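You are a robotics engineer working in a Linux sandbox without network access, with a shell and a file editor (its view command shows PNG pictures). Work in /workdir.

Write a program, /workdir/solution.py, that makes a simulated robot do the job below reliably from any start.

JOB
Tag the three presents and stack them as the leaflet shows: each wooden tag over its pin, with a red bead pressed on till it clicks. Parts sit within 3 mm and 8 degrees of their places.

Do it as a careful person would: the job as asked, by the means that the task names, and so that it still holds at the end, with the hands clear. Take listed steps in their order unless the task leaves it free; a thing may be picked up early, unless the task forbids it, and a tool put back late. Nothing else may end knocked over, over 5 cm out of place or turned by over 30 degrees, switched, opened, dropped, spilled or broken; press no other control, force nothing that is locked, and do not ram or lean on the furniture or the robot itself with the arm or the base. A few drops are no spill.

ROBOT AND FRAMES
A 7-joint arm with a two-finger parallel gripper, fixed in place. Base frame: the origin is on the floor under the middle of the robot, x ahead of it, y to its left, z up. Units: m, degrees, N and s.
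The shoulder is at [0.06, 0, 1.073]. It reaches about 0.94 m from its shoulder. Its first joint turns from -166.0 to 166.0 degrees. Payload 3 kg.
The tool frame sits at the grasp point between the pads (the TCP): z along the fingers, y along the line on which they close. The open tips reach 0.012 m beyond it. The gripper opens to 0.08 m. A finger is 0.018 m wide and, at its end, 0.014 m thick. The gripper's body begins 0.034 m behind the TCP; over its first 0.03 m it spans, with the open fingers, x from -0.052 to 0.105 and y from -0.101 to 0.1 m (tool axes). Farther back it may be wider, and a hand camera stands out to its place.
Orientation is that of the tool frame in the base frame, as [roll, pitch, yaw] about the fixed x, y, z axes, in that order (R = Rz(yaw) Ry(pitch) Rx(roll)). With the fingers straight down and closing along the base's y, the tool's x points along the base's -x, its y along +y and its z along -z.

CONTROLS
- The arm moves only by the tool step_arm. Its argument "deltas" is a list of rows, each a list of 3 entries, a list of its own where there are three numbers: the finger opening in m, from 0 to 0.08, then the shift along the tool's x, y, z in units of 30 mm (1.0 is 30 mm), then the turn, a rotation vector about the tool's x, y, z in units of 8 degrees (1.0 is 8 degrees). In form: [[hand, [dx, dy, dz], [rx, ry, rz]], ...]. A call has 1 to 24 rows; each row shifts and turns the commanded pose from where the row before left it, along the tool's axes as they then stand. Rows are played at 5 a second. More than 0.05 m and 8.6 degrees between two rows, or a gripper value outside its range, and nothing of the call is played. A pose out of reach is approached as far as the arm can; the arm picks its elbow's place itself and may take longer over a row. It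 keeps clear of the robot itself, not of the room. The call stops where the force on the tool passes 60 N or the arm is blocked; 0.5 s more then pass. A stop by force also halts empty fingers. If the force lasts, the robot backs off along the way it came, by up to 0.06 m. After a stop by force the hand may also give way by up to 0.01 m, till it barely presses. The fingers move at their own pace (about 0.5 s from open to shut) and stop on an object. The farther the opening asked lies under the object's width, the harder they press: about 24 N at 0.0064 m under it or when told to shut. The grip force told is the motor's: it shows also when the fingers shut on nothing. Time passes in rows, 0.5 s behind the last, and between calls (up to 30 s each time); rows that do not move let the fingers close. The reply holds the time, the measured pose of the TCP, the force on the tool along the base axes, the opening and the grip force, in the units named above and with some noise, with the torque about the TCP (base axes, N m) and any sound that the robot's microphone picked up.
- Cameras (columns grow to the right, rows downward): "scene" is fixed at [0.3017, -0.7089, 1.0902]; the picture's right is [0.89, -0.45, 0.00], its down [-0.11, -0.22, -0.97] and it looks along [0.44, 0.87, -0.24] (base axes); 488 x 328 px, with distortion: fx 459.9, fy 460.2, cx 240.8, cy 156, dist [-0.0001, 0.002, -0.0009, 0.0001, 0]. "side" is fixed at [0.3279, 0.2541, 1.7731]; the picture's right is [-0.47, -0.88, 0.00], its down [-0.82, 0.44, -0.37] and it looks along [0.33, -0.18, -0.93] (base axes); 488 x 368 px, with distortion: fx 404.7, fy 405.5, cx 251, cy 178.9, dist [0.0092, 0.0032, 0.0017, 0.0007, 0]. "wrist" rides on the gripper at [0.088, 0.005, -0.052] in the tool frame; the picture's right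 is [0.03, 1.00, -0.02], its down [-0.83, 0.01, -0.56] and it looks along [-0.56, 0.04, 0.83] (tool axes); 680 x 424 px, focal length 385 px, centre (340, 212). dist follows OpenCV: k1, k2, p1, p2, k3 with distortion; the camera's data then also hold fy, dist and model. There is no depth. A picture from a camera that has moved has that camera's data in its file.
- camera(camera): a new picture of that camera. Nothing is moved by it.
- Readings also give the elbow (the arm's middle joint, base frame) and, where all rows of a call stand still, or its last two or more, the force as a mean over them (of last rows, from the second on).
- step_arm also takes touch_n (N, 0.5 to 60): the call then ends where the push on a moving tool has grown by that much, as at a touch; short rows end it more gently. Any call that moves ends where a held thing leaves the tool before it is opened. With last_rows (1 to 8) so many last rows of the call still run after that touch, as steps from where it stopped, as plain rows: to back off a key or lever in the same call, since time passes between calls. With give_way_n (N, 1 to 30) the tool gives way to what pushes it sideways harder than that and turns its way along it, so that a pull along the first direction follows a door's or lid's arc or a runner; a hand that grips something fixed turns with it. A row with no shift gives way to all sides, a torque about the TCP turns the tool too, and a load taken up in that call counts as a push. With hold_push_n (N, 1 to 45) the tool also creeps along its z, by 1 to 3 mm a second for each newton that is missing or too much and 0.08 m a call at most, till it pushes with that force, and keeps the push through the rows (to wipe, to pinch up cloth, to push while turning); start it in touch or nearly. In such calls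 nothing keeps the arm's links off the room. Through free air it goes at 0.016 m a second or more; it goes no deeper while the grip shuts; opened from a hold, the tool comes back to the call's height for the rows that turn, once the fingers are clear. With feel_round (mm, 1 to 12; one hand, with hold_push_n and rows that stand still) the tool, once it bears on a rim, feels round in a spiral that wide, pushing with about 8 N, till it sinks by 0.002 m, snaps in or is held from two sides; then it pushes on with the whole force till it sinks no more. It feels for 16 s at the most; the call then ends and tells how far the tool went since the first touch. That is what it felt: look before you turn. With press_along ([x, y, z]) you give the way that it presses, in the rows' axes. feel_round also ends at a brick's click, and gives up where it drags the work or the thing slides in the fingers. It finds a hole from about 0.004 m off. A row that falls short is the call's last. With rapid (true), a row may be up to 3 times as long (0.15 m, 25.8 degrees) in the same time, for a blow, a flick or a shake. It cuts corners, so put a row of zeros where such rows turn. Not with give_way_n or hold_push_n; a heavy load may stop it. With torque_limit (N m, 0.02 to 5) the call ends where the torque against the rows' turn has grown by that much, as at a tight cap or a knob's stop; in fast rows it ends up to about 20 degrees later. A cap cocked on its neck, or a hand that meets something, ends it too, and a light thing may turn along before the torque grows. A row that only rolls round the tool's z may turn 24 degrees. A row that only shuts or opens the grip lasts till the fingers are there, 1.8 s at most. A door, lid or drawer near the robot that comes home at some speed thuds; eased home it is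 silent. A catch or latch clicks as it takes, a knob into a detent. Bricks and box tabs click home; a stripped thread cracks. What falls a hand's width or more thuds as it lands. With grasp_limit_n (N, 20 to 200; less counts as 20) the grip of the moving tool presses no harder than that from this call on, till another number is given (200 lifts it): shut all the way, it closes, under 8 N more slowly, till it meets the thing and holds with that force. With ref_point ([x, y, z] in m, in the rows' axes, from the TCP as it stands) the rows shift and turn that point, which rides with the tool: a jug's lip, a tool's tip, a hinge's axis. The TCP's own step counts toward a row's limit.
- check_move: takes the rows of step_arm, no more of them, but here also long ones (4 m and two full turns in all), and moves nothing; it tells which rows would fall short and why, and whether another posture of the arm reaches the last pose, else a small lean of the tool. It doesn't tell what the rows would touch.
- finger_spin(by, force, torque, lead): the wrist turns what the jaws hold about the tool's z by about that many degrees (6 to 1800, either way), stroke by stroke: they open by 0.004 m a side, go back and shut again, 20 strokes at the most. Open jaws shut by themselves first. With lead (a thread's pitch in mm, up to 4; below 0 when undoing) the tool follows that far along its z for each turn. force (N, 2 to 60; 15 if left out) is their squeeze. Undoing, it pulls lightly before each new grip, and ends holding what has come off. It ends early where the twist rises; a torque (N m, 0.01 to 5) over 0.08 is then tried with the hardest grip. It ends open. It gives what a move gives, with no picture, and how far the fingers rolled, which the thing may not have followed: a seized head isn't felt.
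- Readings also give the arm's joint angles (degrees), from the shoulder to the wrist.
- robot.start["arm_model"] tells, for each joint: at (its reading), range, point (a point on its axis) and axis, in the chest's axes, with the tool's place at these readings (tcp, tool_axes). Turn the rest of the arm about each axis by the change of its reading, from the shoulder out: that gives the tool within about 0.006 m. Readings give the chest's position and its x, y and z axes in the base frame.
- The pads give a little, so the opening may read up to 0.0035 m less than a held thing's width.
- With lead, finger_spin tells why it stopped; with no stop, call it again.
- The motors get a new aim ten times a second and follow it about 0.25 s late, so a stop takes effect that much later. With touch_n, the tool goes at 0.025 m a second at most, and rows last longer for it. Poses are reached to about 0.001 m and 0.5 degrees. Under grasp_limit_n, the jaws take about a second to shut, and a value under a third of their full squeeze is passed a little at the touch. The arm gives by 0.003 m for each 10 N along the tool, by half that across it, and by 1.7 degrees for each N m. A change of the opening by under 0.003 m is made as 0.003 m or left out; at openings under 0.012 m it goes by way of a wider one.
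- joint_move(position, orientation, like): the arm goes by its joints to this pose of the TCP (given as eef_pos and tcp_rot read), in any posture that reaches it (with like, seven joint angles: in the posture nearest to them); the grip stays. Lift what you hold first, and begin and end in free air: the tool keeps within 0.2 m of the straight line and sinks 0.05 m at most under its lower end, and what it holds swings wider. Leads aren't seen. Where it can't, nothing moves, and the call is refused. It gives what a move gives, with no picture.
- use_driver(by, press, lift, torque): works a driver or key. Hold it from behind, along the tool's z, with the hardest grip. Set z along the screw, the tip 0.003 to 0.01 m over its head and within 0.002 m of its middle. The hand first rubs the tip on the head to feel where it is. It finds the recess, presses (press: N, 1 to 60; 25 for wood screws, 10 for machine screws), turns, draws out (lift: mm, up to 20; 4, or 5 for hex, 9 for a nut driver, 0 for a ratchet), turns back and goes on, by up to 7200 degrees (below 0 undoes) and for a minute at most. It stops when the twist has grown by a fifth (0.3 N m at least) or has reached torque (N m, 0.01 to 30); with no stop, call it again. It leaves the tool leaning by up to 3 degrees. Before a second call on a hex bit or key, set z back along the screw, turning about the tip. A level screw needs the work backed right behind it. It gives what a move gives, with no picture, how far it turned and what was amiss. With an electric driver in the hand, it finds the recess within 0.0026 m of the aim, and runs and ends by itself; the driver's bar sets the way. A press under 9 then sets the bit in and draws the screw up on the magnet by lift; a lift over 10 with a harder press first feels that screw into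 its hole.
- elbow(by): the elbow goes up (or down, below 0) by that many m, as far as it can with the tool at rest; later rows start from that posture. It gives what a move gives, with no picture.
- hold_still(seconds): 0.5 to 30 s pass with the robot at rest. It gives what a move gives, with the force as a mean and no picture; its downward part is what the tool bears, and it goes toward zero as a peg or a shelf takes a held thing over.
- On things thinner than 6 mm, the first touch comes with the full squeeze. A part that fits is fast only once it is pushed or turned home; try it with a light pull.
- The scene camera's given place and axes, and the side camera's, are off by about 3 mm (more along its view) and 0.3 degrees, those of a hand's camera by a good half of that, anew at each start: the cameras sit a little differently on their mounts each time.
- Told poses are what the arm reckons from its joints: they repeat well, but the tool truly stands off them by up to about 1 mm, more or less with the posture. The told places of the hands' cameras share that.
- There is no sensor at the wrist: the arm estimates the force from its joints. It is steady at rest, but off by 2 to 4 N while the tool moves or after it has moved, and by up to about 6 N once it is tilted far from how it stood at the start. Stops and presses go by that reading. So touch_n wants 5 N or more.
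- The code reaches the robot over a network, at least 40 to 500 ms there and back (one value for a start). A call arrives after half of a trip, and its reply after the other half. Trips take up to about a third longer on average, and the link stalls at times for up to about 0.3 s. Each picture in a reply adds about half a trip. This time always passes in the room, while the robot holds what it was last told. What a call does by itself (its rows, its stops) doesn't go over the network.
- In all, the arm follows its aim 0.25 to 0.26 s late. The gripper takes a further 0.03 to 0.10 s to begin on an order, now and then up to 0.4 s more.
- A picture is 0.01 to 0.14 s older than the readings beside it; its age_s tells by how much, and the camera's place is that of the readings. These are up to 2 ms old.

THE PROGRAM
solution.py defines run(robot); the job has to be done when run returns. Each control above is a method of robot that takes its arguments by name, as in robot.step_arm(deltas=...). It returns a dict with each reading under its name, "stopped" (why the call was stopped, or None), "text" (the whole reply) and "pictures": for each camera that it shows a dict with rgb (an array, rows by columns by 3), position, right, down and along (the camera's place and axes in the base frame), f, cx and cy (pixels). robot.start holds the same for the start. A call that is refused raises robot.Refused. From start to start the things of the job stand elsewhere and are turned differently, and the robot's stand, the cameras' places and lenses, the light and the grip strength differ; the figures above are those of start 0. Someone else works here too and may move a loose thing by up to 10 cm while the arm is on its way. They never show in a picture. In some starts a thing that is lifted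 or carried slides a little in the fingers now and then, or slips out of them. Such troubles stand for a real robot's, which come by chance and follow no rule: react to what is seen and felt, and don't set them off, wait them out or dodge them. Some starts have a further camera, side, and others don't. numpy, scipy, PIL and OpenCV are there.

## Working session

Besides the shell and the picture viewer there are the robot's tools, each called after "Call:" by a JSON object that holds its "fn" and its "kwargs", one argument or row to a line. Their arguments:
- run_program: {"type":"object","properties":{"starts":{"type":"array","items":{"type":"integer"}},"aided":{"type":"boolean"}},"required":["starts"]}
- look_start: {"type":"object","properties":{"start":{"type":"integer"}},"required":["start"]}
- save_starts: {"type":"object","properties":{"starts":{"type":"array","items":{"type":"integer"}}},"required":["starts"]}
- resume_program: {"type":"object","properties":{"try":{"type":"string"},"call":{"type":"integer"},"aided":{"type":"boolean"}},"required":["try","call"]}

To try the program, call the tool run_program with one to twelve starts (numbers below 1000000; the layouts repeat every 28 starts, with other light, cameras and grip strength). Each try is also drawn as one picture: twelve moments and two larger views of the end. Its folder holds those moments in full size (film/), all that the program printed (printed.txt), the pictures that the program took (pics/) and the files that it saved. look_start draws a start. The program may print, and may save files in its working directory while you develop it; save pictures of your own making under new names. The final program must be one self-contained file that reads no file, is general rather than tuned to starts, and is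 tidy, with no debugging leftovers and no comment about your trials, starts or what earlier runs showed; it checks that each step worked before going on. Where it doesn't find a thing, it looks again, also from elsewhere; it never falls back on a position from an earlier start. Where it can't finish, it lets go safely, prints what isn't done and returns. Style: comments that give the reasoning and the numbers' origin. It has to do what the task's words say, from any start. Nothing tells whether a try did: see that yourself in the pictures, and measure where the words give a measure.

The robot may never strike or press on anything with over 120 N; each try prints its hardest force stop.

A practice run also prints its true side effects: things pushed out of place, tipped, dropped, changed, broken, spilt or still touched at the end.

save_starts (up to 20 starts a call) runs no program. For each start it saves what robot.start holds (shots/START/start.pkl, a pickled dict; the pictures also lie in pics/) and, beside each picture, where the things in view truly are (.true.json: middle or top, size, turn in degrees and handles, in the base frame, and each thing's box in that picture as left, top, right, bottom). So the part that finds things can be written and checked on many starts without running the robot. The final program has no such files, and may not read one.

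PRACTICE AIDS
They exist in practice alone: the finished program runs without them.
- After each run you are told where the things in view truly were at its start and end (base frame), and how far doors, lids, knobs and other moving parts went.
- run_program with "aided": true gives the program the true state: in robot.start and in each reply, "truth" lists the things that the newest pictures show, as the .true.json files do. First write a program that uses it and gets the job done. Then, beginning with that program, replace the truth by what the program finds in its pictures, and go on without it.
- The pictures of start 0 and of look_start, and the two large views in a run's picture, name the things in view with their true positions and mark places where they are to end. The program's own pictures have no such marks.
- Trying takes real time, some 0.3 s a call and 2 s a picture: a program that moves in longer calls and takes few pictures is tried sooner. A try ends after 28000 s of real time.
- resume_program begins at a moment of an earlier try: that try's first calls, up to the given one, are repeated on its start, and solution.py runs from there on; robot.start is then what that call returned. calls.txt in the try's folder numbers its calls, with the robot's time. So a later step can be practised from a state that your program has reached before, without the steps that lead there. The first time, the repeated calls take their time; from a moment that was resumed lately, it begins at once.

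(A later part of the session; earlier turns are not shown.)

Call:
{"fn": "run_program", "kwargs": {
  "starts": [113,116,117,118,121,127,129,132,133,135,136,137],
  "aided": true
}}

```text
start 113: the program ran to its end; ended at 48 s after 32 calls; force stops 0; side effects: none; picture: runs/012_start113/film.png
truly, at the start (base frame, m): big brown present middle [0.407, 0.495, 0.778], turned 134.0 degrees; slim green present middle [0.242, 0.649, 0.778], turned 31.0 degrees; starry present middle [0.296, 0.786, 0.776], turned -156.0 degrees; reindeer tag middle [0.75, 0.228, 0.76], turned 127.0 degrees; nutcracker tag middle [0.699, 0.296, 0.76], turned 119.0 degrees; candy cane tag middle [0.646, 0.347, 0.76], turned 122.0 degrees; red bead middle [0.624, 0.191, 0.758], turned -137.0 degrees; red bead middle [0.552, 0.191, 0.758], turned -34.0 degrees; red bead middle [0.509, 0.235, 0.758], turned -128.0 degrees
truly, at the end (base frame, m): big brown present middle [0.407, 0.495, 0.778], turned 134.0 degrees; slim green present middle [0.242, 0.649, 0.778], turned 31.0 degrees; starry present middle [0.296, 0.786, 0.776], turned -156.0 degrees; reindeer tag middle [0.75, 0.228, 0.76], turned 127.0 degrees; nutcracker tag middle [0.699, 0.296, 0.76], turned 119.0 degrees; candy cane tag middle [0.646, 0.347, 0.76], turned 122.0 degrees; red bead middle [0.624, 0.191, 0.758], turned -137.0 degrees; red bead middle [0.552, 0.191, 0.758], turned -34.0 degrees; red bead middle [0.509, 0.235, 0.758], turned -128.0 degrees; tagging board middle [0.491, 0.442, 0.75], turned -50.0 degrees; spray bottle middle [0.831, -0.023, 0.876], turned 66.0 degrees
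   #1 1.5 step_ n=4  [ 476.7  115.7 1118.2] F [-1.0, 0.6, -1.3] w 80.0 0.0 q [27, -22, -10, 135, -4, 67, 0]  
   #2 pic 0
   #3 3.7 step_ n=5  [ 393.4  275.2 1118.1] F [-0.2, -1.5, 0.4] w 80.0 0.0 q [38, -22, 1, 135, 1, 67, -4]  
   #4 pic 1
   #5 6.0 step_ n=5  [ 252.5  387.2 1118.5] F [-0.2, 0.3, -1.1] w 80.0 0.1 q [52, -22, 11, 135, 4, 67, -7]  
   #6 pic 2
   #7 8.5 step_ n=5  [  79.   432.3 1118. ] F [0.2, -0.7, 0.6] w 80.0 0.1 q [63, -24, 22, 134, 9, 68, -11]  
   #8 pic 3
   #9 12.2 step_ n=9  [374.3 420.8 978.2] F [-0.4, -0.9, 0.2] w 80.0 0.0 q [43, 3, 10, 130, 0, 47, -1]  
   #10 pic 4
   #11 16.6 step_ n=12  [380.  495.5 894.9] F [-1.1, -0.6, 0.7] w 80.0 0.0 q [56, 21, 2, 118, -1, 41, 83]  
   #12 pic 5
   #13 21.9 step_ n=20  [416.7 506.4 916.7] F [-0.9, -0.6, -0.7] w 80.0 0.1 q [43, 29, 18, 101, -26, 64, -41]  
   #14 pic 6
   #15 26.1 step_ n=15  [439.3 533.5 927.8] F [-0.6, -0.6, -1.1] w 80.0 0.0 q [22, 33, 37, 101, -24, 54, -146]  
   #16 pic 7
   #17 31.3 step_ n=20  [242.  594.3 936.3] F [0.9, -1.0, -0.1] w 80.0 0.0 q [54, 23, 20, 110, -10, 49, 5]  
   #18 pic 8
   #19 33.5 step_ n=5  [292.6 724.1 933.6] F [-0.8, -0.8, 0.0] w 80.0 0.0 q [61, 49, 17, 67, -14, 66, 5]  
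   #20 pic 9
   #21 37.9 step_ n=16  [705.1 198.  917.5] F [-0.2, 0.1, -0.6] w 80.0 0.0 q [19, 32, -2, 97, 2, 52, -2]  
   #22 pic 10
   #23 39.9 step_ n=3  [657.5 261.6 917.4] F [-1.2, -0.3, 0.5] w 80.0 0.1 q [24, 28, 0, 103, 0, 49, -1]  
   #24 pic 11
   #25 41.8 step_ n=3  [608.4 308.9 917.3] F [0.7, -2.1, -1.1] w 80.0 0.1 q [27, 24, 3, 109, -1, 47, 0]  
   #26 pic 12
   #27 44.1 step_ n=5  [579.6 161.2 915.4] F [-0.4, 0.9, 0.4] w 80.0 0.0 q [19, 12, -2, 128, 1, 40, -2]  
   #28 pic 13
   #29 46.0 step_ n=3  [508.7 159.3 915. ] F [-1.2, 0.6, 0.1] w 80.0 0.2 q [20, 2, -1, 142, 0, 36, -2]  
   #30 pic 14
   #31 47.8 step_ n=3  [469.5 198.5 915.1] F [1.3, -1.2, -0.3] w 80.0 0.0 q [23, 0, 2, 146, 0, 35, -2]  
   #32 pic 15

start 116: the program ran to its end; ended at 47 s after 32 calls; force stops 0; side effects: none; picture: runs/012_start116/film.png
truly, at the start (base frame, m): big brown present middle [0.473, 0.604, 0.78], turned 165.0 degrees; slim green present middle [0.309, 0.665, 0.78], turned 163.0 degrees; starry present middle [0.207, 0.83, 0.78], turned 75.0 degrees; reindeer tag middle [0.738, 0.442, 0.762], turned -47.0 degrees; nutcracker tag middle [0.672, 0.486, 0.762], turned -19.0 degrees; candy cane tag middle [0.616, 0.518, 0.762], turned 142.0 degrees; red bead middle [0.677, 0.314, 0.761], turned -110.0 degrees; red bead middle [0.551, 0.365, 0.761], turned 20.0 degrees; red bead middle [0.578, 0.378, 0.761], turned 58.0 degrees; tagging board middle [0.447, 0.555, 0.753], turned -32.0 degrees
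truly, at the end (base frame, m): big brown present middle [0.473, 0.604, 0.78], turned 165.0 degrees; slim green present middle [0.309, 0.665, 0.78], turned 163.0 degrees; starry present middle [0.207, 0.83, 0.78], turned 75.0 degrees; reindeer tag middle [0.738, 0.442, 0.762], turned -47.0 degrees; nutcracker tag middle [0.672, 0.486, 0.762], turned -19.0 degrees; candy cane tag middle [0.616, 0.518, 0.762], turned 142.0 degrees; red bead middle [0.677, 0.314, 0.761], turned -110.0 degrees; red bead middle [0.551, 0.365, 0.761], turned 20.0 degrees; red bead middle [0.578, 0.378, 0.761], turned 58.0 degrees; tagging board middle [0.447, 0.555, 0.753], turned -32.0 degrees; brass candle cup middle [0.916, 0.408, 0.77], turned -33.0 degrees
   #1 2.6 step_ n=10  [ 483.9  142.5 1128.9] F [-1.5, 2.2, -1.5] w 80.0 0.2 q [44, -21, -23, 131, -8, 69, 6]  
   #2 pic 0
   #3 4.9 step_ n=6  [ 389.1  303.6 1129.2] F [-0.6, 1.0, -0.6] w 80.0 0.0 q [57, -20, -12, 131, -4, 69, 3]  
   #4 pic 1
   #5 7.1 step_ n=6  [ 237.3  410.8 1129.3] F [-0.3, 0.9, 0.4] w 80.0 0.1 q [67, -20, 0, 131, 0, 69, -1]  
   #6 pic 2
   #7 9.3 step_ n=6  [  55.   446.4 1129.3] F [-0.4, 0.6, -1.6] w 80.0 0.1 q [79, -20, 10, 131, 4, 69, -4]  
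   #8 pic 3
   #9 12.6 step_ n=11  [437.2 543.6 986.8] F [-0.8, 1.5, -0.6] w 80.0 0.0 q [62, 24, -7, 98, 3, 58, -2]  
   #10 pic 4
   #11 16.0 step_ n=12  [455.3 611.  901.3] F [-0.1, 1.2, -0.6] w 80.0 0.0 q [71, 44, -18, 81, 15, 58, 74]  
   #12 pic 5
   #13 21.0 step_ n=20  [468.5 618.2 920.3] F [-2.2, 1.7, 1.0] w 80.0 0.0 q [61, 53, 0, 59, -15, 79, -51]  
   #14 pic 6
   #15 25.0 step_ n=15  [498.9 620.8 935.9] F [-1.6, 0.8, 0.4] w 80.0 0.1 q [40, 50, 22, 67, -18, 67, -153]  
   #16 pic 7
   #17 30.2 step_ n=21  [296.1 622.3 944.1] F [-1.9, 1.3, 0.4] w 80.0 0.1 q [69, 28, 1, 99, -1, 53, 1]  
   #18 pic 8
   #19 32.3 step_ n=5  [195.2 747.6 943.4] F [-1.0, 1.4, 0.3] w 80.0 0.2 q [76, 47, 5, 67, -4, 66, 2]  
   #20 pic 9
   #21 36.3 step_ n=15  [698.8 412.  925.3] F [-0.9, 3.0, -1.3] w 80.0 0.0 q [40, 48, -11, 67, 9, 65, -4]  
   #22 pic 10
   #23 38.7 step_ n=3  [639.7 455.9 926.1] F [-0.7, 1.2, -0.6] w 80.0 0.1 q [45, 43, -9, 76, 7, 61, -4]  
   #24 pic 11
   #25 40.3 step_ n=3  [586.3 485.8 926.9] F [0.3, 0.1, -0.7] w 80.0 0.1 q [48, 38, -7, 84, 5, 58, -3]  
   #26 pic 12
   #27 43.3 step_ n=6  [639.4 291.8 924.7] F [-1.0, 1.2, -0.8] w 80.0 0.0 q [40, 28, -14, 104, 9, 50, -6]  
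   #28 pic 13
   #29 45.3 step_ n=4  [517.4 336.6 924.5] F [-1.1, 2.3, -2.1] w 80.0 0.0 q [47, 15, -10, 123, 4, 42, -3]  
   #30 pic 14
   #31 46.8 step_ n=2  [543.4 349.6 924.2] F [-0.8, 1.9, -0.2] w 80.0 0.0 q [46, 19, -10, 116, 5, 45, -3]  
   #32 pic 15

start 117: the program ran to its end; ended at 45 s after 36 calls; force stops 0; side effects: none; picture: runs/012_start117/film.png
truly, at the start (base frame, m): big brown present middle [0.447, 0.506, 0.78], turned 20.0 degrees; slim green present middle [0.243, 0.844, 0.771], turned -37.0 degrees; starry present middle [0.381, 0.704, 0.78], turned 180.0 degrees; reindeer tag middle [0.752, 0.305, 0.762], turned -58.0 degrees; nutcracker tag middle [0.7, 0.361, 0.762], turned 137.0 degrees; candy cane tag middle [0.653, 0.412, 0.762], turned -74.0 degrees; red bead middle [0.684, 0.258, 0.761], turned 12.0 degrees; red bead middle [0.554, 0.292, 0.761], turned 90.0 degrees; red bead middle [0.711, 0.223, 0.761], turned -76.0 degrees; succulent middle [0.759, 0.025, 0.797], turned -51.0 degrees; tumbler middle [0.821, 0.174, 0.791], turned 173.0 degrees
truly, at the end (base frame, m): big brown present middle [0.447, 0.506, 0.78], turned 20.0 degrees; slim green present middle [0.243, 0.844, 0.771], turned -37.0 degrees; starry present middle [0.381, 0.704, 0.78], turned 180.0 degrees; reindeer tag middle [0.752, 0.305, 0.762], turned -58.0 degrees; nutcracker tag middle [0.7, 0.361, 0.762], turned 137.0 degrees; candy cane tag middle [0.653, 0.412, 0.762], turned -74.0 degrees; red bead middle [0.684, 0.258, 0.761], turned 12.0 degrees; red bead middle [0.554, 0.292, 0.761], turned 90.0 degrees; red bead middle [0.711, 0.223, 0.761], turned -76.0 degrees; tumbler middle [0.821, 0.174, 0.791], turned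 173.0 degrees; brass candle cup middle [0.922, 0.241, 0.769], turned -46.0 degrees; succulent middle [0.759, 0.025, 0.797], turned -51.0 degrees; brass candle cup middle [0.982, 0.178, 0.769], turned -46.0 degrees; brass candle cup middle [0.974, 0.291, 0.769], turned -46.0 degrees; brass candle cup middle [1.034, 0.229, 0.769], turned -46.0 degrees; beeswax candle middle [1.01, 0.407, 0.798], turned -46.0 degrees
   #1 1.6 step_ n=5  [ 521.5  163.8 1146.4] F [-0.1, 0.6, 0.0] w 80.0 0.1 q [16, -13, 4, 121, 1, 71, 2]  
   #2 pic 0
   #3 3.5 step_ n=6  [ 415.4  337.1 1147.2] F [0.6, 0.2, -1.8] w 80.0 0.0 q [27, -13, 15, 121, 3, 71, 0]  
   #4 pic 1
   #5 5.6 step_ n=6  [ 247.5  452.8 1147. ] F [-0.6, 0.2, -0.6] w 80.0 0.1 q [38, -14, 27, 121, 7, 71, -2]  
   #6 pic 2
   #7 7.5 step_ n=6  [  46.8  490.  1146.9] F [1.2, -0.6, -0.4] w 80.0 0.1 q [50, -16, 38, 121, 10, 72, -5]  
   #8 pic 3
   #9 10.4 step_ n=10  [409.5 479.2 996.5] F [0.4, 1.6, -2.2] w 80.0 0.1 q [32, 13, 23, 114, -6, 54, 6]  
   #10 pic 4
   #11 13.5 step_ n=12  [449.9 512.7 906.4] F [0.0, 0.3, -1.1] w 80.0 0.1 q [44, 28, 10, 105, -6, 48, 84]  
   #12 pic 5
   #13 18.2 step_ n=20  [425.  535.7 920.3] F [-1.1, 1.5, -0.4] w 80.0 0.1 q [38, 36, 27, 92, -31, 70, -36]  
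   #14 pic 6
   #15 21.9 step_ n=15  [468.  507.3 942.2] F [-0.3, -0.2, -1.0] w 80.0 0.0 q [10, 36, 48, 101, -31, 58, -142]  
   #16 pic 7
   #17 26.4 step_ n=19  [210.8 744.1 942.5] F [-0.6, 0.0, -0.6] w 80.0 0.0 q [63, 49, 24, 67, -19, 68, 9]  
   #18 pic 8
   #19 28.3 step_ n=5  [362.1 687.5 951.3] F [0.9, 0.5, -0.5] w 80.0 0.0 q [52, 46, 21, 70, -16, 66, 8]  
   #20 pic 9
   #21 31.7 step_ n=13  [726.8 305.6 932.8] F [-0.7, -0.5, -0.8] w 80.0 0.0 q [19, 41, 7, 78, -6, 61, 4]  
   #22 pic 10
   #23 33.2 step_ n=3  [674.8 359.4 933.5] F [-0.2, 0.7, -1.5] w 80.0 0.0 q [23, 37, 9, 86, -7, 58, 5]  
   #24 pic 11
   #25 34.5 step_ n=3  [628.2 407.9 933.9] F [1.3, 0.6, -1.6] w 80.0 0.0 q [26, 35, 11, 89, -8, 56, 5]  
   #26 pic 12
   #27 36.2 step_ n=5  [658.3 259.2 932.8] F [-0.3, 0.8, -1.1] w 80.0 0.0 q [17, 27, 7, 103, -4, 51, 4]  
   #28 pic 13
   #29 37.7 step_ n=4  [528.4 289.9 932.4] F [0.5, -0.3, -1.9] w 80.0 0.1 q [20, 12, 12, 126, -3, 42, 3]  
   #30 pic 14
   #31 40.2 step_ n=5  [685.9 225.9 932.9] F [0.2, -0.7, -2.0] w 80.0 0.0 q [15, 29, 6, 99, -4, 52, 3]  
   #32 pic 15
   #33 42.1 step_ n=6  [734.8  34.6 968.5] F [-0.6, 0.6, -2.5] w 80.0 0.0 q [4, 28, -1, 95, 0, 57, 1]  
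   #34 pic 16
   #35 44.5 step_ n=5  [796.4 180.3 962.6] F [-0.7, -0.7, 0.8] w 80.0 0.1 q [12, 45, 3, 67, -3, 68, 2]  
   #36 pic 17

start 118: the program ran to its end; ended at 49 s after 34 calls; force stops 0; side effects: none; picture: runs/012_start118/film.png
truly, at the start (base frame, m): big brown present middle [0.557, 0.556, 0.782], turned -60.0 degrees; slim green present middle [0.465, 0.452, 0.782], turned -128.0 degrees; starry present middle [0.304, 0.732, 0.782], turned 38.0 degrees; reindeer tag middle [0.793, 0.29, 0.764], turned 130.0 degrees; nutcracker tag middle [0.737, 0.354, 0.764], turned 135.0 degrees; candy cane tag middle [0.692, 0.406, 0.764], turned 107.0 degrees; red bead middle [0.584, 0.274, 0.762], turned 6.0 degrees; red bead middle [0.589, 0.305, 0.762], turned 109.0 degrees; red bead middle [0.691, 0.23, 0.762], turned -1.0 degrees; pen pot middle [0.129, 0.793, 0.795], turned -176.0 degrees
truly, at the end (base frame, m): big brown present middle [0.557, 0.556, 0.782], turned -60.0 degrees; slim green present middle [0.465, 0.452, 0.782], turned -128.0 degrees; starry present middle [0.304, 0.732, 0.782], turned 38.0 degrees; reindeer tag middle [0.793, 0.29, 0.764], turned 130.0 degrees; nutcracker tag middle [0.737, 0.354, 0.764], turned 135.0 degrees; candy cane tag middle [0.692, 0.406, 0.764], turned 107.0 degrees; red bead middle [0.584, 0.274, 0.762], turned 6.0 degrees; red bead middle [0.589, 0.305, 0.762], turned 109.0 degrees; red bead middle [0.691, 0.23, 0.762], turned -1.0 degrees; pen pot middle [0.129, 0.793, 0.795], turned -176.0 degrees
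   #1 3.6 step_ n=15  [ 502.    60.2 1128.5] F [0.6, -0.2, -0.4] w 79.9 0.1 q [38, -23, -27, 131, -11, 70, 5]  
   #2 pic 0
   #3 5.5 step_ n=6  [ 438.3  235.4 1128.6] F [0.5, -1.9, -0.6] w 79.9 0.1 q [51, -21, -17, 131, -6, 69, 1]  
   #4 pic 1
   #5 7.5 step_ n=6  [ 310.4  369.2 1128.3] F [0.6, -0.8, -0.4] w 79.9 0.1 q [63, -20, -7, 131, -2, 69, -2]  
   #6 pic 2
   #7 9.4 step_ n=6  [ 138.7  439.1 1128.1] F [0.3, -0.4, 0.2] w 79.9 0.2 q [74, -20, 6, 131, 2, 69, -6]  
   #8 pic 3
   #9 12.5 step_ n=11  [525.1 487.1 988.8] F [0.2, -0.2, 0.0] w 79.9 0.0 q [56, 26, -12, 95, 6, 59, -5]  
   #10 pic 4
   #11 15.7 step_ n=12  [530.9 554.4 902.9] F [0.3, -1.3, 1.3] w 79.9 0.0 q [66, 44, -22, 80, 18, 59, 72]  
   #12 pic 5
   #13 20.5 step_ n=20  [564.3 568.5 923.7] F [-0.4, -2.0, -0.6] w 79.9 0.1 q [54, 61, -3, 44, -13, 86, -54]  
   #14 pic 6
   #15 24.2 step_ n=15  [564.6 568.7 938.6] F [0.9, -0.2, 0.4] w 79.9 0.0 q [38, 49, 17, 66, -14, 67, -153]  
   #16 pic 7
   #17 29.6 step_ n=23  [447.1 405.2 947.8] F [-0.9, -0.3, 0.4] w 79.9 0.2 q [51, 11, -4, 124, 1, 45, -2]  
   #18 pic 8
   #19 32.1 step_ n=8  [306.3 682.4 947.2] F [0.7, -1.2, -1.0] w 79.9 0.0 q [66, 39, 5, 80, -3, 62, 0]  
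   #20 pic 9
   #21 35.8 step_ n=15  [755.8 255.5 929.4] F [0.0, -1.4, 0.2] w 79.9 0.1 q [30, 44, -14, 75, 10, 62, -6]  
   #22 pic 10
   #23 37.9 step_ n=3  [704.5 315.3 929.4] F [-0.7, -0.8, -0.2] w 79.9 0.0 q [35, 39, -12, 84, 8, 58, -6]  
   #24 pic 11
   #25 39.3 step_ n=3  [662.6 365.2 929. ] F [0.7, -2.4, -1.2] w 79.9 0.1 q [39, 36, -10, 88, 7, 57, -5]  
   #26 pic 12
   #27 41.8 step_ n=5  [550.9 236.1 927.1] F [0.0, -1.1, -0.3] w 79.9 0.2 q [38, 11, -13, 128, 4, 42, -5]  
   #28 pic 13
   #29 42.9 step_ n=2  [557.2 266.5 926.7] F [0.3, -0.8, -0.3] w 79.9 0.1 q [40, 14, -11, 124, 4, 43, -4]  
   #30 pic 14
   #31 44.6 step_ n=4  [652.4 197.2 927.3] F [0.6, -1.2, -0.2] w 79.9 0.0 q [34, 24, -17, 110, 9, 48, -7]  
   #32 pic 15
   #33 49.0 step_ n=18  [143.9 745.7 959. ] F [-0.9, -1.1, -0.5] w 79.9 0.0 q [76, 44, 11, 70, -8, 67, 2]  
   #34 pic 16

start 121: the program ran to its end; ended at 44 s after 32 calls; force stops 0; side effects: none; picture: runs/012_start121/film.png
truly, at the start (base frame, m): big brown present middle [0.687, -0.264, 0.781], turned 169.0 degrees; slim green present middle [0.686, -0.061, 0.781], turned -94.0 degrees; starry present middle [0.742, 0.125, 0.781], turned 74.0 degrees; reindeer tag middle [0.695, -0.52, 0.763], turned 59.0 degrees; nutcracker tag middle [0.703, -0.447, 0.763], turned -116.0 degrees; candy cane tag middle [0.721, -0.375, 0.763], turned 69.0 degrees; red bead middle [0.555, -0.388, 0.762], turned -126.0 degrees; red bead middle [0.61, -0.486, 0.762], turned -123.0 degrees; red bead middle [0.586, -0.42, 0.762], turned -163.0 degrees
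truly, at the end (base frame, m): big brown present middle [0.687, -0.264, 0.781], turned 169.0 degrees; slim green present middle [0.686, -0.061, 0.781], turned -94.0 degrees; starry present middle [0.742, 0.125, 0.781], turned 74.0 degrees; reindeer tag middle [0.695, -0.52, 0.763], turned 59.0 degrees; nutcracker tag middle [0.703, -0.447, 0.763], turned -116.0 degrees; candy cane tag middle [0.721, -0.375, 0.763], turned 69.0 degrees; red bead middle [0.555, -0.388, 0.762], turned -126.0 degrees; red bead middle [0.61, -0.486, 0.762], turned -123.0 degrees; red bead middle [0.586, -0.42, 0.762], turned -163.0 degrees; tagging board middle [0.687, -0.205, 0.754], turned -99.0 degrees; pen pot middle [0.583, -0.716, 0.795], turned -16.0 degrees; brass candle cup middle [0.72, -0.731, 0.77], turned -100.0 degrees
   #1 2.4 step_ n=9  [ 305.1 -356.2 1108.3] F [-1.0, 0.5, -0.9] w 80.1 0.0 q [-42, -22, -12, 136, -5, 66, 8]  
   #2 pic 0
   #3 4.4 step_ n=5  [ 428.3 -225.  1108.9] F [0.3, 0.2, 0.6] w 80.1 0.0 q [-29, -22, -2, 136, -1, 66, 4]  
   #4 pic 1
   #5 6.3 step_ n=5  [ 489.   -55.4 1108.2] F [0.1, 0.1, -1.1] w 80.1 0.0 q [-16, -22, 8, 136, 3, 66, 1]  
   #6 pic 2
   #7 8.4 step_ n=5  [ 473.4  123.6 1107.6] F [-1.5, 0.1, -0.4] w 80.1 0.2 q [-5, -23, 20, 136, 8, 66, -3]  
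   #8 pic 3
   #9 11.5 step_ n=10  [ 621.7 -222.2  974. ] F [-1.0, -0.3, -1.0] w 80.1 0.0 q [-23, 16, 2, 113, -1, 52, 2]  
   #10 pic 4
   #11 14.9 step_ n=12  [ 698.  -245.3  891.6] F [-0.3, 0.0, 0.1] w 80.1 0.1 q [-14, 35, -8, 95, 6, 50, 78]  
   #12 pic 5
   #13 19.8 step_ n=20  [ 689.4 -251.   911.1] F [-0.6, -0.2, 0.6] w 80.1 0.0 q [-24, 39, 8, 85, -21, 69, -45]  
   #14 pic 6
   #15 23.8 step_ n=15  [ 711.7 -299.8  924.7] F [-0.5, 1.7, 0.1] w 80.1 0.1 q [-48, 43, 30, 83, -23, 61, -150]  
   #16 pic 7
   #17 28.9 step_ n=21  [638.6 -45.4 932.8] F [1.1, 1.2, -0.2] w 80.1 0.1 q [-20, 16, 16, 120, -6, 45, 5]  
   #18 pic 8
   #19 31.1 step_ n=6  [692.6 127.1 932.3] F [0.6, 0.6, -1.0] w 80.1 0.1 q [-9, 27, 22, 104, -13, 51, 9]  
   #20 pic 9
   #21 35.1 step_ n=15  [ 653.8 -473.1  914.4] F [0.9, -0.3, -1.7] w 80.1 0.0 q [-40, 48, 2, 68, -2, 63, 1]  
   #22 pic 10
   #23 36.8 step_ n=3  [ 669.  -410.3  914.7] F [0.6, 1.0, -1.3] w 80.1 0.1 q [-36, 43, 3, 79, -2, 59, 2]  
   #24 pic 11
   #25 38.4 step_ n=3  [ 683.7 -341.8  914.1] F [1.6, 0.8, -0.8] w 80.1 0.1 q [-32, 38, 4, 87, -3, 55, 3]  
   #26 pic 12
   #27 40.3 step_ n=5  [ 522.3 -349.6  913.9] F [1.6, -0.7, -1.1] w 80.1 0.0 q [-40, 17, 3, 120, -1, 42, 2]  
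   #28 pic 13
   #29 42.1 step_ n=4  [ 580.1 -445.4  913.6] F [0.7, -0.8, -2.0] w 80.1 0.0 q [-42, 33, 1, 94, 0, 52, 1]  
   #30 pic 14
   #31 43.7 step_ n=3  [ 555.1 -380.9  913.8] F [0.6, 0.8, 0.3] w 80.1 0.1 q [-39, 24, 2, 110, -1, 46, 2]  
   #32 pic 15

start 127: the program ran to its end; ended at 42 s after 32 calls; force stops 0; side effects: none; picture: runs/012_start127/film.png
truly, at the start (base frame, m): big brown present middle [0.516, 0.485, 0.777], turned -98.0 degrees; slim green present middle [0.492, 0.759, 0.777], turned -151.0 degrees; starry present middle [0.285, 0.746, 0.777], turned 45.0 degrees; reindeer tag middle [0.819, 0.273, 0.758], turned -56.0 degrees; nutcracker tag middle [0.758, 0.341, 0.758], turned -65.0 degrees; candy cane tag middle [0.72, 0.397, 0.758], turned -52.0 degrees; red bead middle [0.749, 0.194, 0.757], turned -46.0 degrees; red bead middle [0.659, 0.322, 0.757], turned 168.0 degrees; red bead middle [0.581, 0.328, 0.757], turned -144.0 degrees
truly, at the end (base frame, m): big brown present middle [0.516, 0.485, 0.777], turned -98.0 degrees; slim green present middle [0.492, 0.759, 0.777], turned -151.0 degrees; starry present middle [0.285, 0.746, 0.777], turned 45.0 degrees; reindeer tag middle [0.819, 0.273, 0.758], turned -56.0 degrees; nutcracker tag middle [0.758, 0.341, 0.758], turned -65.0 degrees; candy cane tag middle [0.72, 0.397, 0.758], turned -52.0 degrees; red bead middle [0.749, 0.194, 0.757], turned -46.0 degrees; red bead middle [0.659, 0.322, 0.757], turned 168.0 degrees; red bead middle [0.581, 0.328, 0.757], turned -144.0 degrees; tagging board middle [0.562, 0.5, 0.748], turned -52.0 degrees
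   #1 1.4 step_ n=4  [ 503.7   90.6 1129.3] F [0.7, 0.7, -0.9] w 79.9 0.0 q [7, -19, 4, 130, 1, 69, 0]  
   #2 pic 0
   #3 3.4 step_ n=6  [ 429.   264.1 1129.4] F [1.2, -0.1, 0.9] w 79.9 0.1 q [19, -19, 15, 130, 5, 69, -3]  
   #4 pic 1
   #5 5.5 step_ n=6  [ 289.7  390.6 1130. ] F [1.6, 0.4, 0.9] w 79.9 0.1 q [31, -21, 26, 130, 9, 70, -7]  
   #6 pic 2
   #7 7.5 step_ n=6  [ 110.7  450.3 1129.6] F [1.4, -0.1, 1.1] w 79.9 0.1 q [43, -23, 36, 129, 14, 70, -11]  
   #8 pic 3
   #9 10.5 step_ n=10  [470.2 438.2 983.2] F [-0.8, 0.8, 0.4] w 79.9 0.1 q [25, 16, 23, 113, -7, 53, 5]  
   #10 pic 4
   #11 13.7 step_ n=12  [503.3 493.2 897.6] F [0.0, 0.2, 1.9] w 79.9 0.0 q [40, 32, 9, 101, -6, 48, 85]  
   #12 pic 5
   #13 18.5 step_ n=20  [511.1 502.4 916.5] F [0.8, -0.7, -0.6] w 79.9 0.1 q [33, 41, 25, 84, -32, 73, -39]  
   #14 pic 6
   #15 22.3 step_ n=15  [548.7 500.6 932.4] F [0.1, 1.3, 0.6] w 79.9 0.1 q [10, 46, 47, 87, -36, 63, -142]  
   #16 pic 7
   #17 27.3 step_ n=21  [436.4 660.4 940.1] F [1.6, -0.5, 1.1] w 79.9 0.1 q [46, 49, 22, 66, -18, 68, 8]  
   #18 pic 8
   #19 29.1 step_ n=5  [273.4 706.9 939.8] F [0.9, 0.8, 1.2] w 79.9 0.0 q [55, 45, 26, 75, -20, 64, 10]  
   #20 pic 9
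   #21 33.2 step_ n=16  [776.3 257.8 920.7] F [1.0, 0.9, 0.8] w 79.9 0.0 q [14, 49, 9, 67, -8, 65, 3]  
   #22 pic 10
   #23 34.8 step_ n=3  [721.9 323.6 920.5] F [1.0, 1.6, 0.6] w 79.9 0.0 q [18, 44, 11, 77, -9, 61, 4]  
   #24 pic 11
   #25 36.3 step_ n=3  [685.7 376.5 920.7] F [0.7, 0.2, 2.1] w 79.9 0.0 q [22, 42, 13, 79, -10, 60, 5]  
   #26 pic 12
   #27 38.6 step_ n=6  [711.1 183.5 919.5] F [2.5, 0.9, 2.0] w 79.9 0.1 q [9, 32, 8, 97, -5, 52, 3]  
   #28 pic 13
   #29 40.4 step_ n=5  [623.9 303.2 920. ] F [2.1, 1.5, -0.7] w 79.9 0.0 q [16, 26, 13, 106, -8, 48, 5]  
   #30 pic 14
   #31 41.8 step_ n=3  [547.9 306.1 919.8] F [1.2, 0.9, 1.7] w 79.9 0.0 q [17, 17, 16, 121, -6, 43, 4]  
   #32 pic 15

start 129: the program ran to its end; ended at 51 s after 32 calls; force stops 0; side effects: none; picture: runs/012_start129/film.png
truly, at the start (base frame, m): big brown present middle [0.625, 0.547, 0.769], turned -139.0 degrees; slim green present middle [0.505, 0.747, 0.769], turned -136.0 degrees; starry present middle [0.381, 0.73, 0.769], turned -102.0 degrees; reindeer tag middle [0.827, 0.308, 0.751], turned -48.0 degrees; nutcracker tag middle [0.779, 0.365, 0.751], turned -25.0 degrees; candy cane tag middle [0.733, 0.42, 0.751], turned 132.0 degrees; red bead middle [0.725, 0.216, 0.749], turned -57.0 degrees; red bead middle [0.804, 0.253, 0.749], turned 50.0 degrees; red bead middle [0.703, 0.174, 0.749], turned 20.0 degrees
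truly, at the end (base frame, m): big brown present middle [0.625, 0.547, 0.769], turned -139.0 degrees; slim green present middle [0.505, 0.747, 0.769], turned -136.0 degrees; starry present middle [0.381, 0.73, 0.769], turned -102.0 degrees; reindeer tag middle [0.827, 0.308, 0.751], turned -48.0 degrees; nutcracker tag middle [0.779, 0.365, 0.751], turned -25.0 degrees; candy cane tag middle [0.733, 0.42, 0.751], turned 132.0 degrees; red bead middle [0.725, 0.216, 0.749], turned -57.0 degrees; red bead middle [0.804, 0.253, 0.749], turned 50.0 degrees; red bead middle [0.703, 0.174, 0.749], turned 20.0 degrees; succulent middle [0.875, 0.022, 0.786], turned 113.0 degrees; brass candle cup middle [1.004, 0.208, 0.757], turned -51.0 degrees; tagging board middle [0.586, 0.515, 0.741], turned -51.0 degrees; brass candle cup middle [1.057, 0.143, 0.757], turned -51.0 degrees; brass candle cup middle [1.059, 0.252, 0.757], turned -51.0 degrees
   #1 1.7 step_ n=5  [ 529.2   75.  1138.8] F [-0.6, -2.3, 0.9] w 80.0 0.1 q [17, -15, -7, 125, -2, 70, 3]  
   #2 pic 0
   #3 4.4 step_ n=6  [ 457.7  260.  1139.1] F [-0.1, -1.0, 0.9] w 80.0 0.2 q [28, -15, 5, 125, 1, 70, 0]  
   #4 pic 1
   #5 6.9 step_ n=6  [ 317.2  398.8 1138.9] F [0.5, -1.4, 3.2] w 80.0 0.1 q [39, -16, 16, 125, 4, 70, -3]  
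   #6 pic 2
   #7 9.4 step_ n=6  [ 133.1  469.7 1138.9] F [0.3, -2.4, 1.0] w 80.0 0.0 q [50, -17, 28, 125, 8, 71, -6]  
   #8 pic 3
   #9 13.3 step_ n=12  [583.8 515.6 981.3] F [1.0, -1.4, 1.4] w 80.0 0.1 q [38, 39, 10, 75, -7, 66, 4]  
   #10 pic 4
   #11 17.1 step_ n=12  [601.8 532.  893.5] F [1.2, -3.3, 2.9] w 80.0 0.0 q [47, 50, -4, 69, 3, 61, 79]  
   #12 pic 5
   #13 22.4 step_ n=20  [585.9 548.4 908.6] F [-0.5, -1.5, 0.9] w 80.0 0.2 q [45, 62, 11, 44, -24, 86, -49]  
   #14 pic 6
   #15 26.8 step_ n=15  [613.7 519.7 928.9] F [0.6, -1.7, 1.6] w 80.0 0.2 q [23, 52, 32, 67, -27, 68, -149]  
   #16 pic 7
   #17 32.3 step_ n=21  [444.  654.5 936.4] F [2.6, -2.1, 2.4] w 80.0 0.1 q [52, 48, 11, 68, -9, 66, 4]  
   #18 pic 8
   #19 34.5 step_ n=4  [360.4 697.2 937. ] F [2.5, -3.1, -0.6] w 80.0 0.0 q [58, 48, 13, 68, -11, 66, 5]  
   #20 pic 9
   #21 38.6 step_ n=14  [763.3 287.7 917.5] F [0.6, -1.3, 0.7] w 80.0 0.1 q [22, 48, 0, 68, 0, 64, 0]  
   #22 pic 10
   #23 40.5 step_ n=3  [734.9 349.  918.8] F [2.8, -3.3, 0.3] w 80.0 0.1 q [26, 48, 2, 68, -2, 64, 1]  
   #24 pic 11
   #25 42.5 step_ n=3  [701.1 407.4 918.3] F [0.4, -2.5, 3.2] w 80.0 0.1 q [30, 48, 3, 68, -3, 64, 1]  
   #26 pic 12
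   #27 45.7 step_ n=6  [697.3 213.5 916.4] F [-2.1, -1.4, 1.2] w 80.0 0.0 q [21, 31, -3, 98, 2, 51, -1]  
   #28 pic 13
   #29 47.9 step_ n=3  [775.8 250.9 916.7] F [2.2, -1.6, 0.4] w 80.0 0.0 q [21, 48, -2, 69, 2, 63, 0]  
   #30 pic 14
   #31 50.1 step_ n=4  [675.2 172.8 917.1] F [1.5, -1.3, 0.8] w 80.0 0.1 q [19, 26, -3, 106, 2, 48, -1]  
   #32 pic 15

start 132: the program ran to its end; ended at 45 s after 34 calls; force stops 0; side effects: none; picture: runs/012_start132/film.png
truly, at the start (base frame, m): big brown present middle [0.643, 0.505, 0.779], turned -83.0 degrees; slim green present middle [0.437, 0.816, 0.776], turned -135.0 degrees; starry present middle [0.396, 0.682, 0.779], turned 91.0 degrees; reindeer tag middle [0.823, 0.229, 0.761], turned -44.0 degrees; nutcracker tag middle [0.774, 0.298, 0.761], turned -39.0 degrees; candy cane tag middle [0.731, 0.348, 0.761], turned -48.0 degrees; red bead middle [0.734, 0.121, 0.759], turned -41.0 degrees; red bead middle [0.74, 0.151, 0.759], turned -12.0 degrees; red bead middle [0.672, 0.208, 0.759], turned -19.0 degrees; spray bottle middle [0.207, 0.814, 0.878], turned -50.0 degrees
truly, at the end (base frame, m): big brown present middle [0.643, 0.505, 0.779], turned -83.0 degrees; slim green present middle [0.437, 0.816, 0.776], turned -135.0 degrees; starry present middle [0.396, 0.682, 0.779], turned 91.0 degrees; reindeer tag middle [0.823, 0.229, 0.761], turned -44.0 degrees; nutcracker tag middle [0.774, 0.298, 0.761], turned -39.0 degrees; candy cane tag middle [0.731, 0.348, 0.761], turned -48.0 degrees; red bead middle [0.734, 0.121, 0.759], turned -41.0 degrees; red bead middle [0.74, 0.151, 0.759], turned -12.0 degrees; red bead middle [0.672, 0.208, 0.759], turned -19.0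 degrees; spray bottle middle [0.207, 0.814, 0.878], turned -50.0 degrees
   #1 3.8 step_ n=16  [ 504.    13.9 1112.9] F [0.5, 1.5, 0.0] w 79.9 0.0 q [56, -30, -47, 132, -23, 71, 16]  
   #2 pic 0
   #3 5.7 step_ n=6  [ 459.2  194.  1113.1] F [0.7, 0.1, -0.2] w 79.9 0.1 q [70, -26, -39, 133, -17, 69, 11]  
   #4 pic 1
   #5 7.7 step_ n=6  [ 346.1  339.4 1112.6] F [-0.4, -1.3, 1.5] w 79.9 0.1 q [82, -23, -29, 133, -12, 68, 7]  
   #6 pic 2
   #7 9.6 step_ n=6  [ 183.2  426.4 1112.8] F [-0.5, -0.5, 1.1] w 79.9 0.0 q [94, -21, -18, 133, -7, 67, 3]  
   #8 pic 3
   #9 12.7 step_ n=11  [599.6 451.  973.4] F [-0.2, -0.2, 2.9] w 79.9 0.0 q [65, 37, -33, 86, 21, 63, -12]  
   #10 pic 4
   #11 15.8 step_ n=12  [625.9 507.9 889.8] F [-0.4, -0.9, 0.7] w 79.9 0.0 q [66, 59, -40, 66, 37, 68, 65]  
   #12 pic 5
   #13 20.5 step_ n=20  [627.9 505.5 907.9] F [1.8, -0.4, 1.8] w 79.9 0.0 q [56, 63, -23, 45, 5, 83, -59]  
   #14 pic 6
   #15 24.2 step_ n=15  [636.9 496.5 923.1] F [1.0, 0.7, 1.1] w 79.9 0.0 q [44, 48, -5, 67, 4, 64, -162]  
   #16 pic 7
   #17 28.9 step_ n=20  [385.3 687.4 929.5] F [1.1, 1.1, 0.6] w 79.9 0.1 q [80, 50, -23, 67, 19, 66, -9]  
   #18 pic 8
   #19 30.2 step_ n=3  [385.6 640.7 932. ] F [0.7, 2.5, 0.6] w 79.9 0.0 q [83, 41, -26, 83, 20, 60, -11]  
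   #20 pic 9
   #21 34.0 step_ n=15  [786.8 208.6 914.2] F [1.3, 0.6, 1.1] w 79.9 0.1 q [39, 54, -37, 68, 32, 68, -15]  
   #22 pic 10
   #23 35.3 step_ n=3  [739.6 274.6 914.1] F [1.0, -0.2, 1.1] w 79.9 0.1 q [47, 49, -36, 77, 30, 63, -15]  
   #24 pic 11
   #25 36.6 step_ n=3  [699.1 321.2 914.4] F [-0.1, -0.3, 2.1] w 79.9 0.0 q [54, 46, -37, 84, 29, 61, -16]  
   #26 pic 12
   #27 38.7 step_ n=6  [695.6 105.1 912.9] F [-1.2, 1.1, 0.2] w 79.9 0.1 q [49, 36, -44, 104, 30, 53, -20]  
   #28 pic 13
   #29 39.8 step_ n=2  [702.5 134.1 912.9] F [0.1, -0.4, 1.0] w 79.9 0.1 q [49, 37, -42, 101, 30, 54, -19]  
   #30 pic 14
   #31 41.1 step_ n=3  [636.3 186.7 912.6] F [1.0, 1.2, 0.8] w 79.9 0.1 q [60, 29, -45, 114, 27, 48, -19]  
   #32 pic 15
   #33 45.2 step_ n=17  [ 203.7  746.8 1030.2] F [-0.5, 0.5, 0.6] w 79.9 0.0 q [91, 46, -21, 58, 15, 79, -7]  
   #34 pic 16

start 133: the program ran to its end; ended at 38 s after 32 calls; force stops 0; side effects: none; picture: runs/012_start133/film.png
truly, at the start (base frame, m): big brown present middle [0.452, 0.558, 0.777], turned 171.0 degrees; slim green present middle [0.211, 0.64, 0.777], turned 130.0 degrees; starry present middle [0.202, 0.843, 0.774], turned 73.0 degrees; reindeer tag middle [0.748, 0.424, 0.759], turned 137.0 degrees; nutcracker tag middle [0.683, 0.462, 0.759], turned 135.0 degrees; candy cane tag middle [0.633, 0.505, 0.759], turned 133.0 degrees; red bead middle [0.636, 0.354, 0.758], turned 95.0 degrees; red bead middle [0.728, 0.275, 0.75], turned 120.0 degrees; red bead middle [0.676, 0.264, 0.758], turned 43.0 degrees
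truly, at the end (base frame, m): big brown present middle [0.452, 0.558, 0.777], turned 171.0 degrees; slim green present middle [0.211, 0.64, 0.777], turned 130.0 degrees; starry present middle [0.202, 0.843, 0.774], turned 73.0 degrees; reindeer tag middle [0.748, 0.424, 0.759], turned 137.0 degrees; nutcracker tag middle [0.683, 0.462, 0.759], turned 135.0 degrees; candy cane tag middle [0.633, 0.505, 0.759], turned 133.0 degrees; red bead middle [0.636, 0.354, 0.758], turned 95.0 degrees; red bead middle [0.728, 0.275, 0.75], turned 120.0 degrees; red bead middle [0.676, 0.264, 0.758], turned 43.0 degrees; pen pot middle [0.881, 0.205, 0.791], turned 1.0 degrees; tagging board middle [0.467, 0.559, 0.75], turned -37.0 degrees; brass candle cup middle [0.969, 0.348, 0.766], turned -37.0 degrees; brass candle cup middle [1.035, 0.297, 0.766], turned -37.0 degrees; brass candle cup middle [1.011, 0.403, 0.766], turned -37.0 degrees
   #1 1.5 step_ n=4  [ 465.2  164.6 1120. ] F [0.1, -2.8, 0.4] w 80.0 0.0 q [29, -21, -6, 134, -2, 68, 5]  
   #2 pic 0
   #3 3.3 step_ n=6  [ 362.9  315.3 1119.5] F [-0.8, -2.1, 1.5] w 80.0 0.1 q [40, -21, 5, 134, 2, 68, 2]  
   #4 pic 1
   #5 5.1 step_ n=6  [ 208.2  411.2 1120.1] F [1.1, -0.8, 1.6] w 80.0 0.0 q [52, -22, 16, 134, 7, 68, -3]  
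   #6 pic 2
   #7 6.9 step_ n=6  [  27.8  436.1 1119.9] F [1.5, 0.1, 1.5] w 80.0 0.1 q [65, -24, 26, 133, 11, 68, -6]  
   #8 pic 3
   #9 9.6 step_ n=10  [397.7 504.3 977.9] F [-0.6, -0.2, 0.9] w 80.0 0.1 q [44, 16, 13, 112, -5, 53, 4]  
   #10 pic 4
   #11 12.6 step_ n=12  [437.5 575.5 895. ] F [-0.5, -2.2, 0.5] w 80.0 0.0 q [58, 36, -2, 94, 1, 50, 81]  
   #12 pic 5
   #13 17.2 step_ n=20  [437.6 564.6 914.9] F [1.3, 1.0, 0.5] w 80.0 0.1 q [47, 40, 16, 84, -26, 71, -42]  
   #14 pic 6
   #15 20.8 step_ n=15  [493.1 573.7 928.6] F [0.8, -1.2, 1.0] w 80.0 0.1 q [25, 45, 37, 82, -29, 62, -147]  
   #16 pic 7
   #17 25.4 step_ n=20  [188.6 595.8 935.8] F [-0.1, -2.3, 0.8] w 80.0 0.0 q [56, 21, 23, 113, -11, 48, 8]  
   #18 pic 8
   #19 27.1 step_ n=5  [174.9 750.9 932.7] F [-0.5, -1.4, 0.6] w 80.0 0.1 q [68, 49, 21, 67, -17, 66, 8]  
   #20 pic 9
   #21 30.8 step_ n=15  [700.9 408.8 917.7] F [0.0, -1.9, 0.1] w 80.0 0.0 q [28, 49, 6, 68, -5, 64, 3]  
   #22 pic 10
   #23 32.1 step_ n=3  [638.  443.6 917.9] F [-1.5, -1.0, 1.1] w 80.0 0.0 q [32, 42, 8, 80, -6, 58, 4]  
   #24 pic 11
   #25 33.3 step_ n=3  [589.7 482.2 917.7] F [0.4, -2.2, 1.4] w 80.0 0.0 q [35, 39, 10, 85, -7, 57, 4]  
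   #26 pic 12
   #27 34.9 step_ n=5  [589.7 339.2 916.9] F [0.7, -2.0, 0.3] w 80.0 0.0 q [26, 24, 7, 109, -4, 47, 4]  
   #28 pic 13
   #29 36.3 step_ n=4  [680.6 267.8 908.8] F [0.4, -0.6, -0.4] w 80.0 0.0 q [22, 32, 2, 97, -1, 50, 2]  
   #30 pic 14
   #31 37.5 step_ n=3  [627.8 257.  916.7] F [-0.1, 0.4, 0.7] w 80.0 0.0 q [22, 23, 2, 110, -1, 46, 2]  
   #32 pic 15

start 135: the program ran to its end; ended at 50 s after 34 calls; force stops 0; side effects: none; picture: runs/012_start135/film.png
truly, at the start (base frame, m): big brown present middle [0.488, 0.386, 0.78], turned -94.0 degrees; slim green present middle [0.33, 0.464, 0.78], turned 24.0 degrees; starry present middle [0.431, 0.586, 0.78], turned -132.0 degrees; reindeer tag middle [0.839, 0.179, 0.762], turned -29.0 degrees; nutcracker tag middle [0.773, 0.235, 0.762], turned -34.0 degrees; candy cane tag middle [0.708, 0.282, 0.762], turned 139.0 degrees; red bead middle [0.661, 0.183, 0.76], turned -119.0 degrees; red bead middle [0.79, 0.107, 0.76], turned -76.0 degrees; red bead middle [0.761, 0.304, 0.76], turned 78.0 degrees; tumbler middle [0.12, 0.686, 0.79], turned 16.0 degrees
truly, at the end (base frame, m): big brown present middle [0.488, 0.386, 0.78], turned -94.0 degrees; slim green present middle [0.33, 0.464, 0.78], turned 24.0 degrees; starry present middle [0.431, 0.586, 0.78], turned -132.0 degrees; reindeer tag middle [0.839, 0.179, 0.762], turned -29.0 degrees; nutcracker tag middle [0.773, 0.235, 0.762], turned -34.0 degrees; candy cane tag middle [0.708, 0.282, 0.762], turned 139.0 degrees; red bead middle [0.661, 0.183, 0.76], turned -119.0 degrees; red bead middle [0.79, 0.107, 0.76], turned -76.0 degrees; red bead middle [0.761, 0.304, 0.76], turned 78.0 degrees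; tumbler middle [0.12, 0.686, 0.79], turned 16.0 degrees
   #1 3.2 step_ n=13  [ 503.4   63.4 1125.3] F [1.3, -0.2, 0.3] w 79.9 0.2 q [60, -28, -45, 130, -20, 72, 19]  
   #2 pic 0
   #3 5.5 step_ n=6  [ 438.6  239.6 1124.2] F [0.8, 0.6, 0.7] w 79.9 0.1 q [72, -24, -35, 131, -15, 70, 15]  
   #4 pic 1
   #5 7.7 step_ n=6  [ 308.2  373.1 1125. ] F [0.3, -0.1, -0.4] w 79.9 0.1 q [85, -22, -26, 131, -10, 69, 11]  
   #6 pic 2
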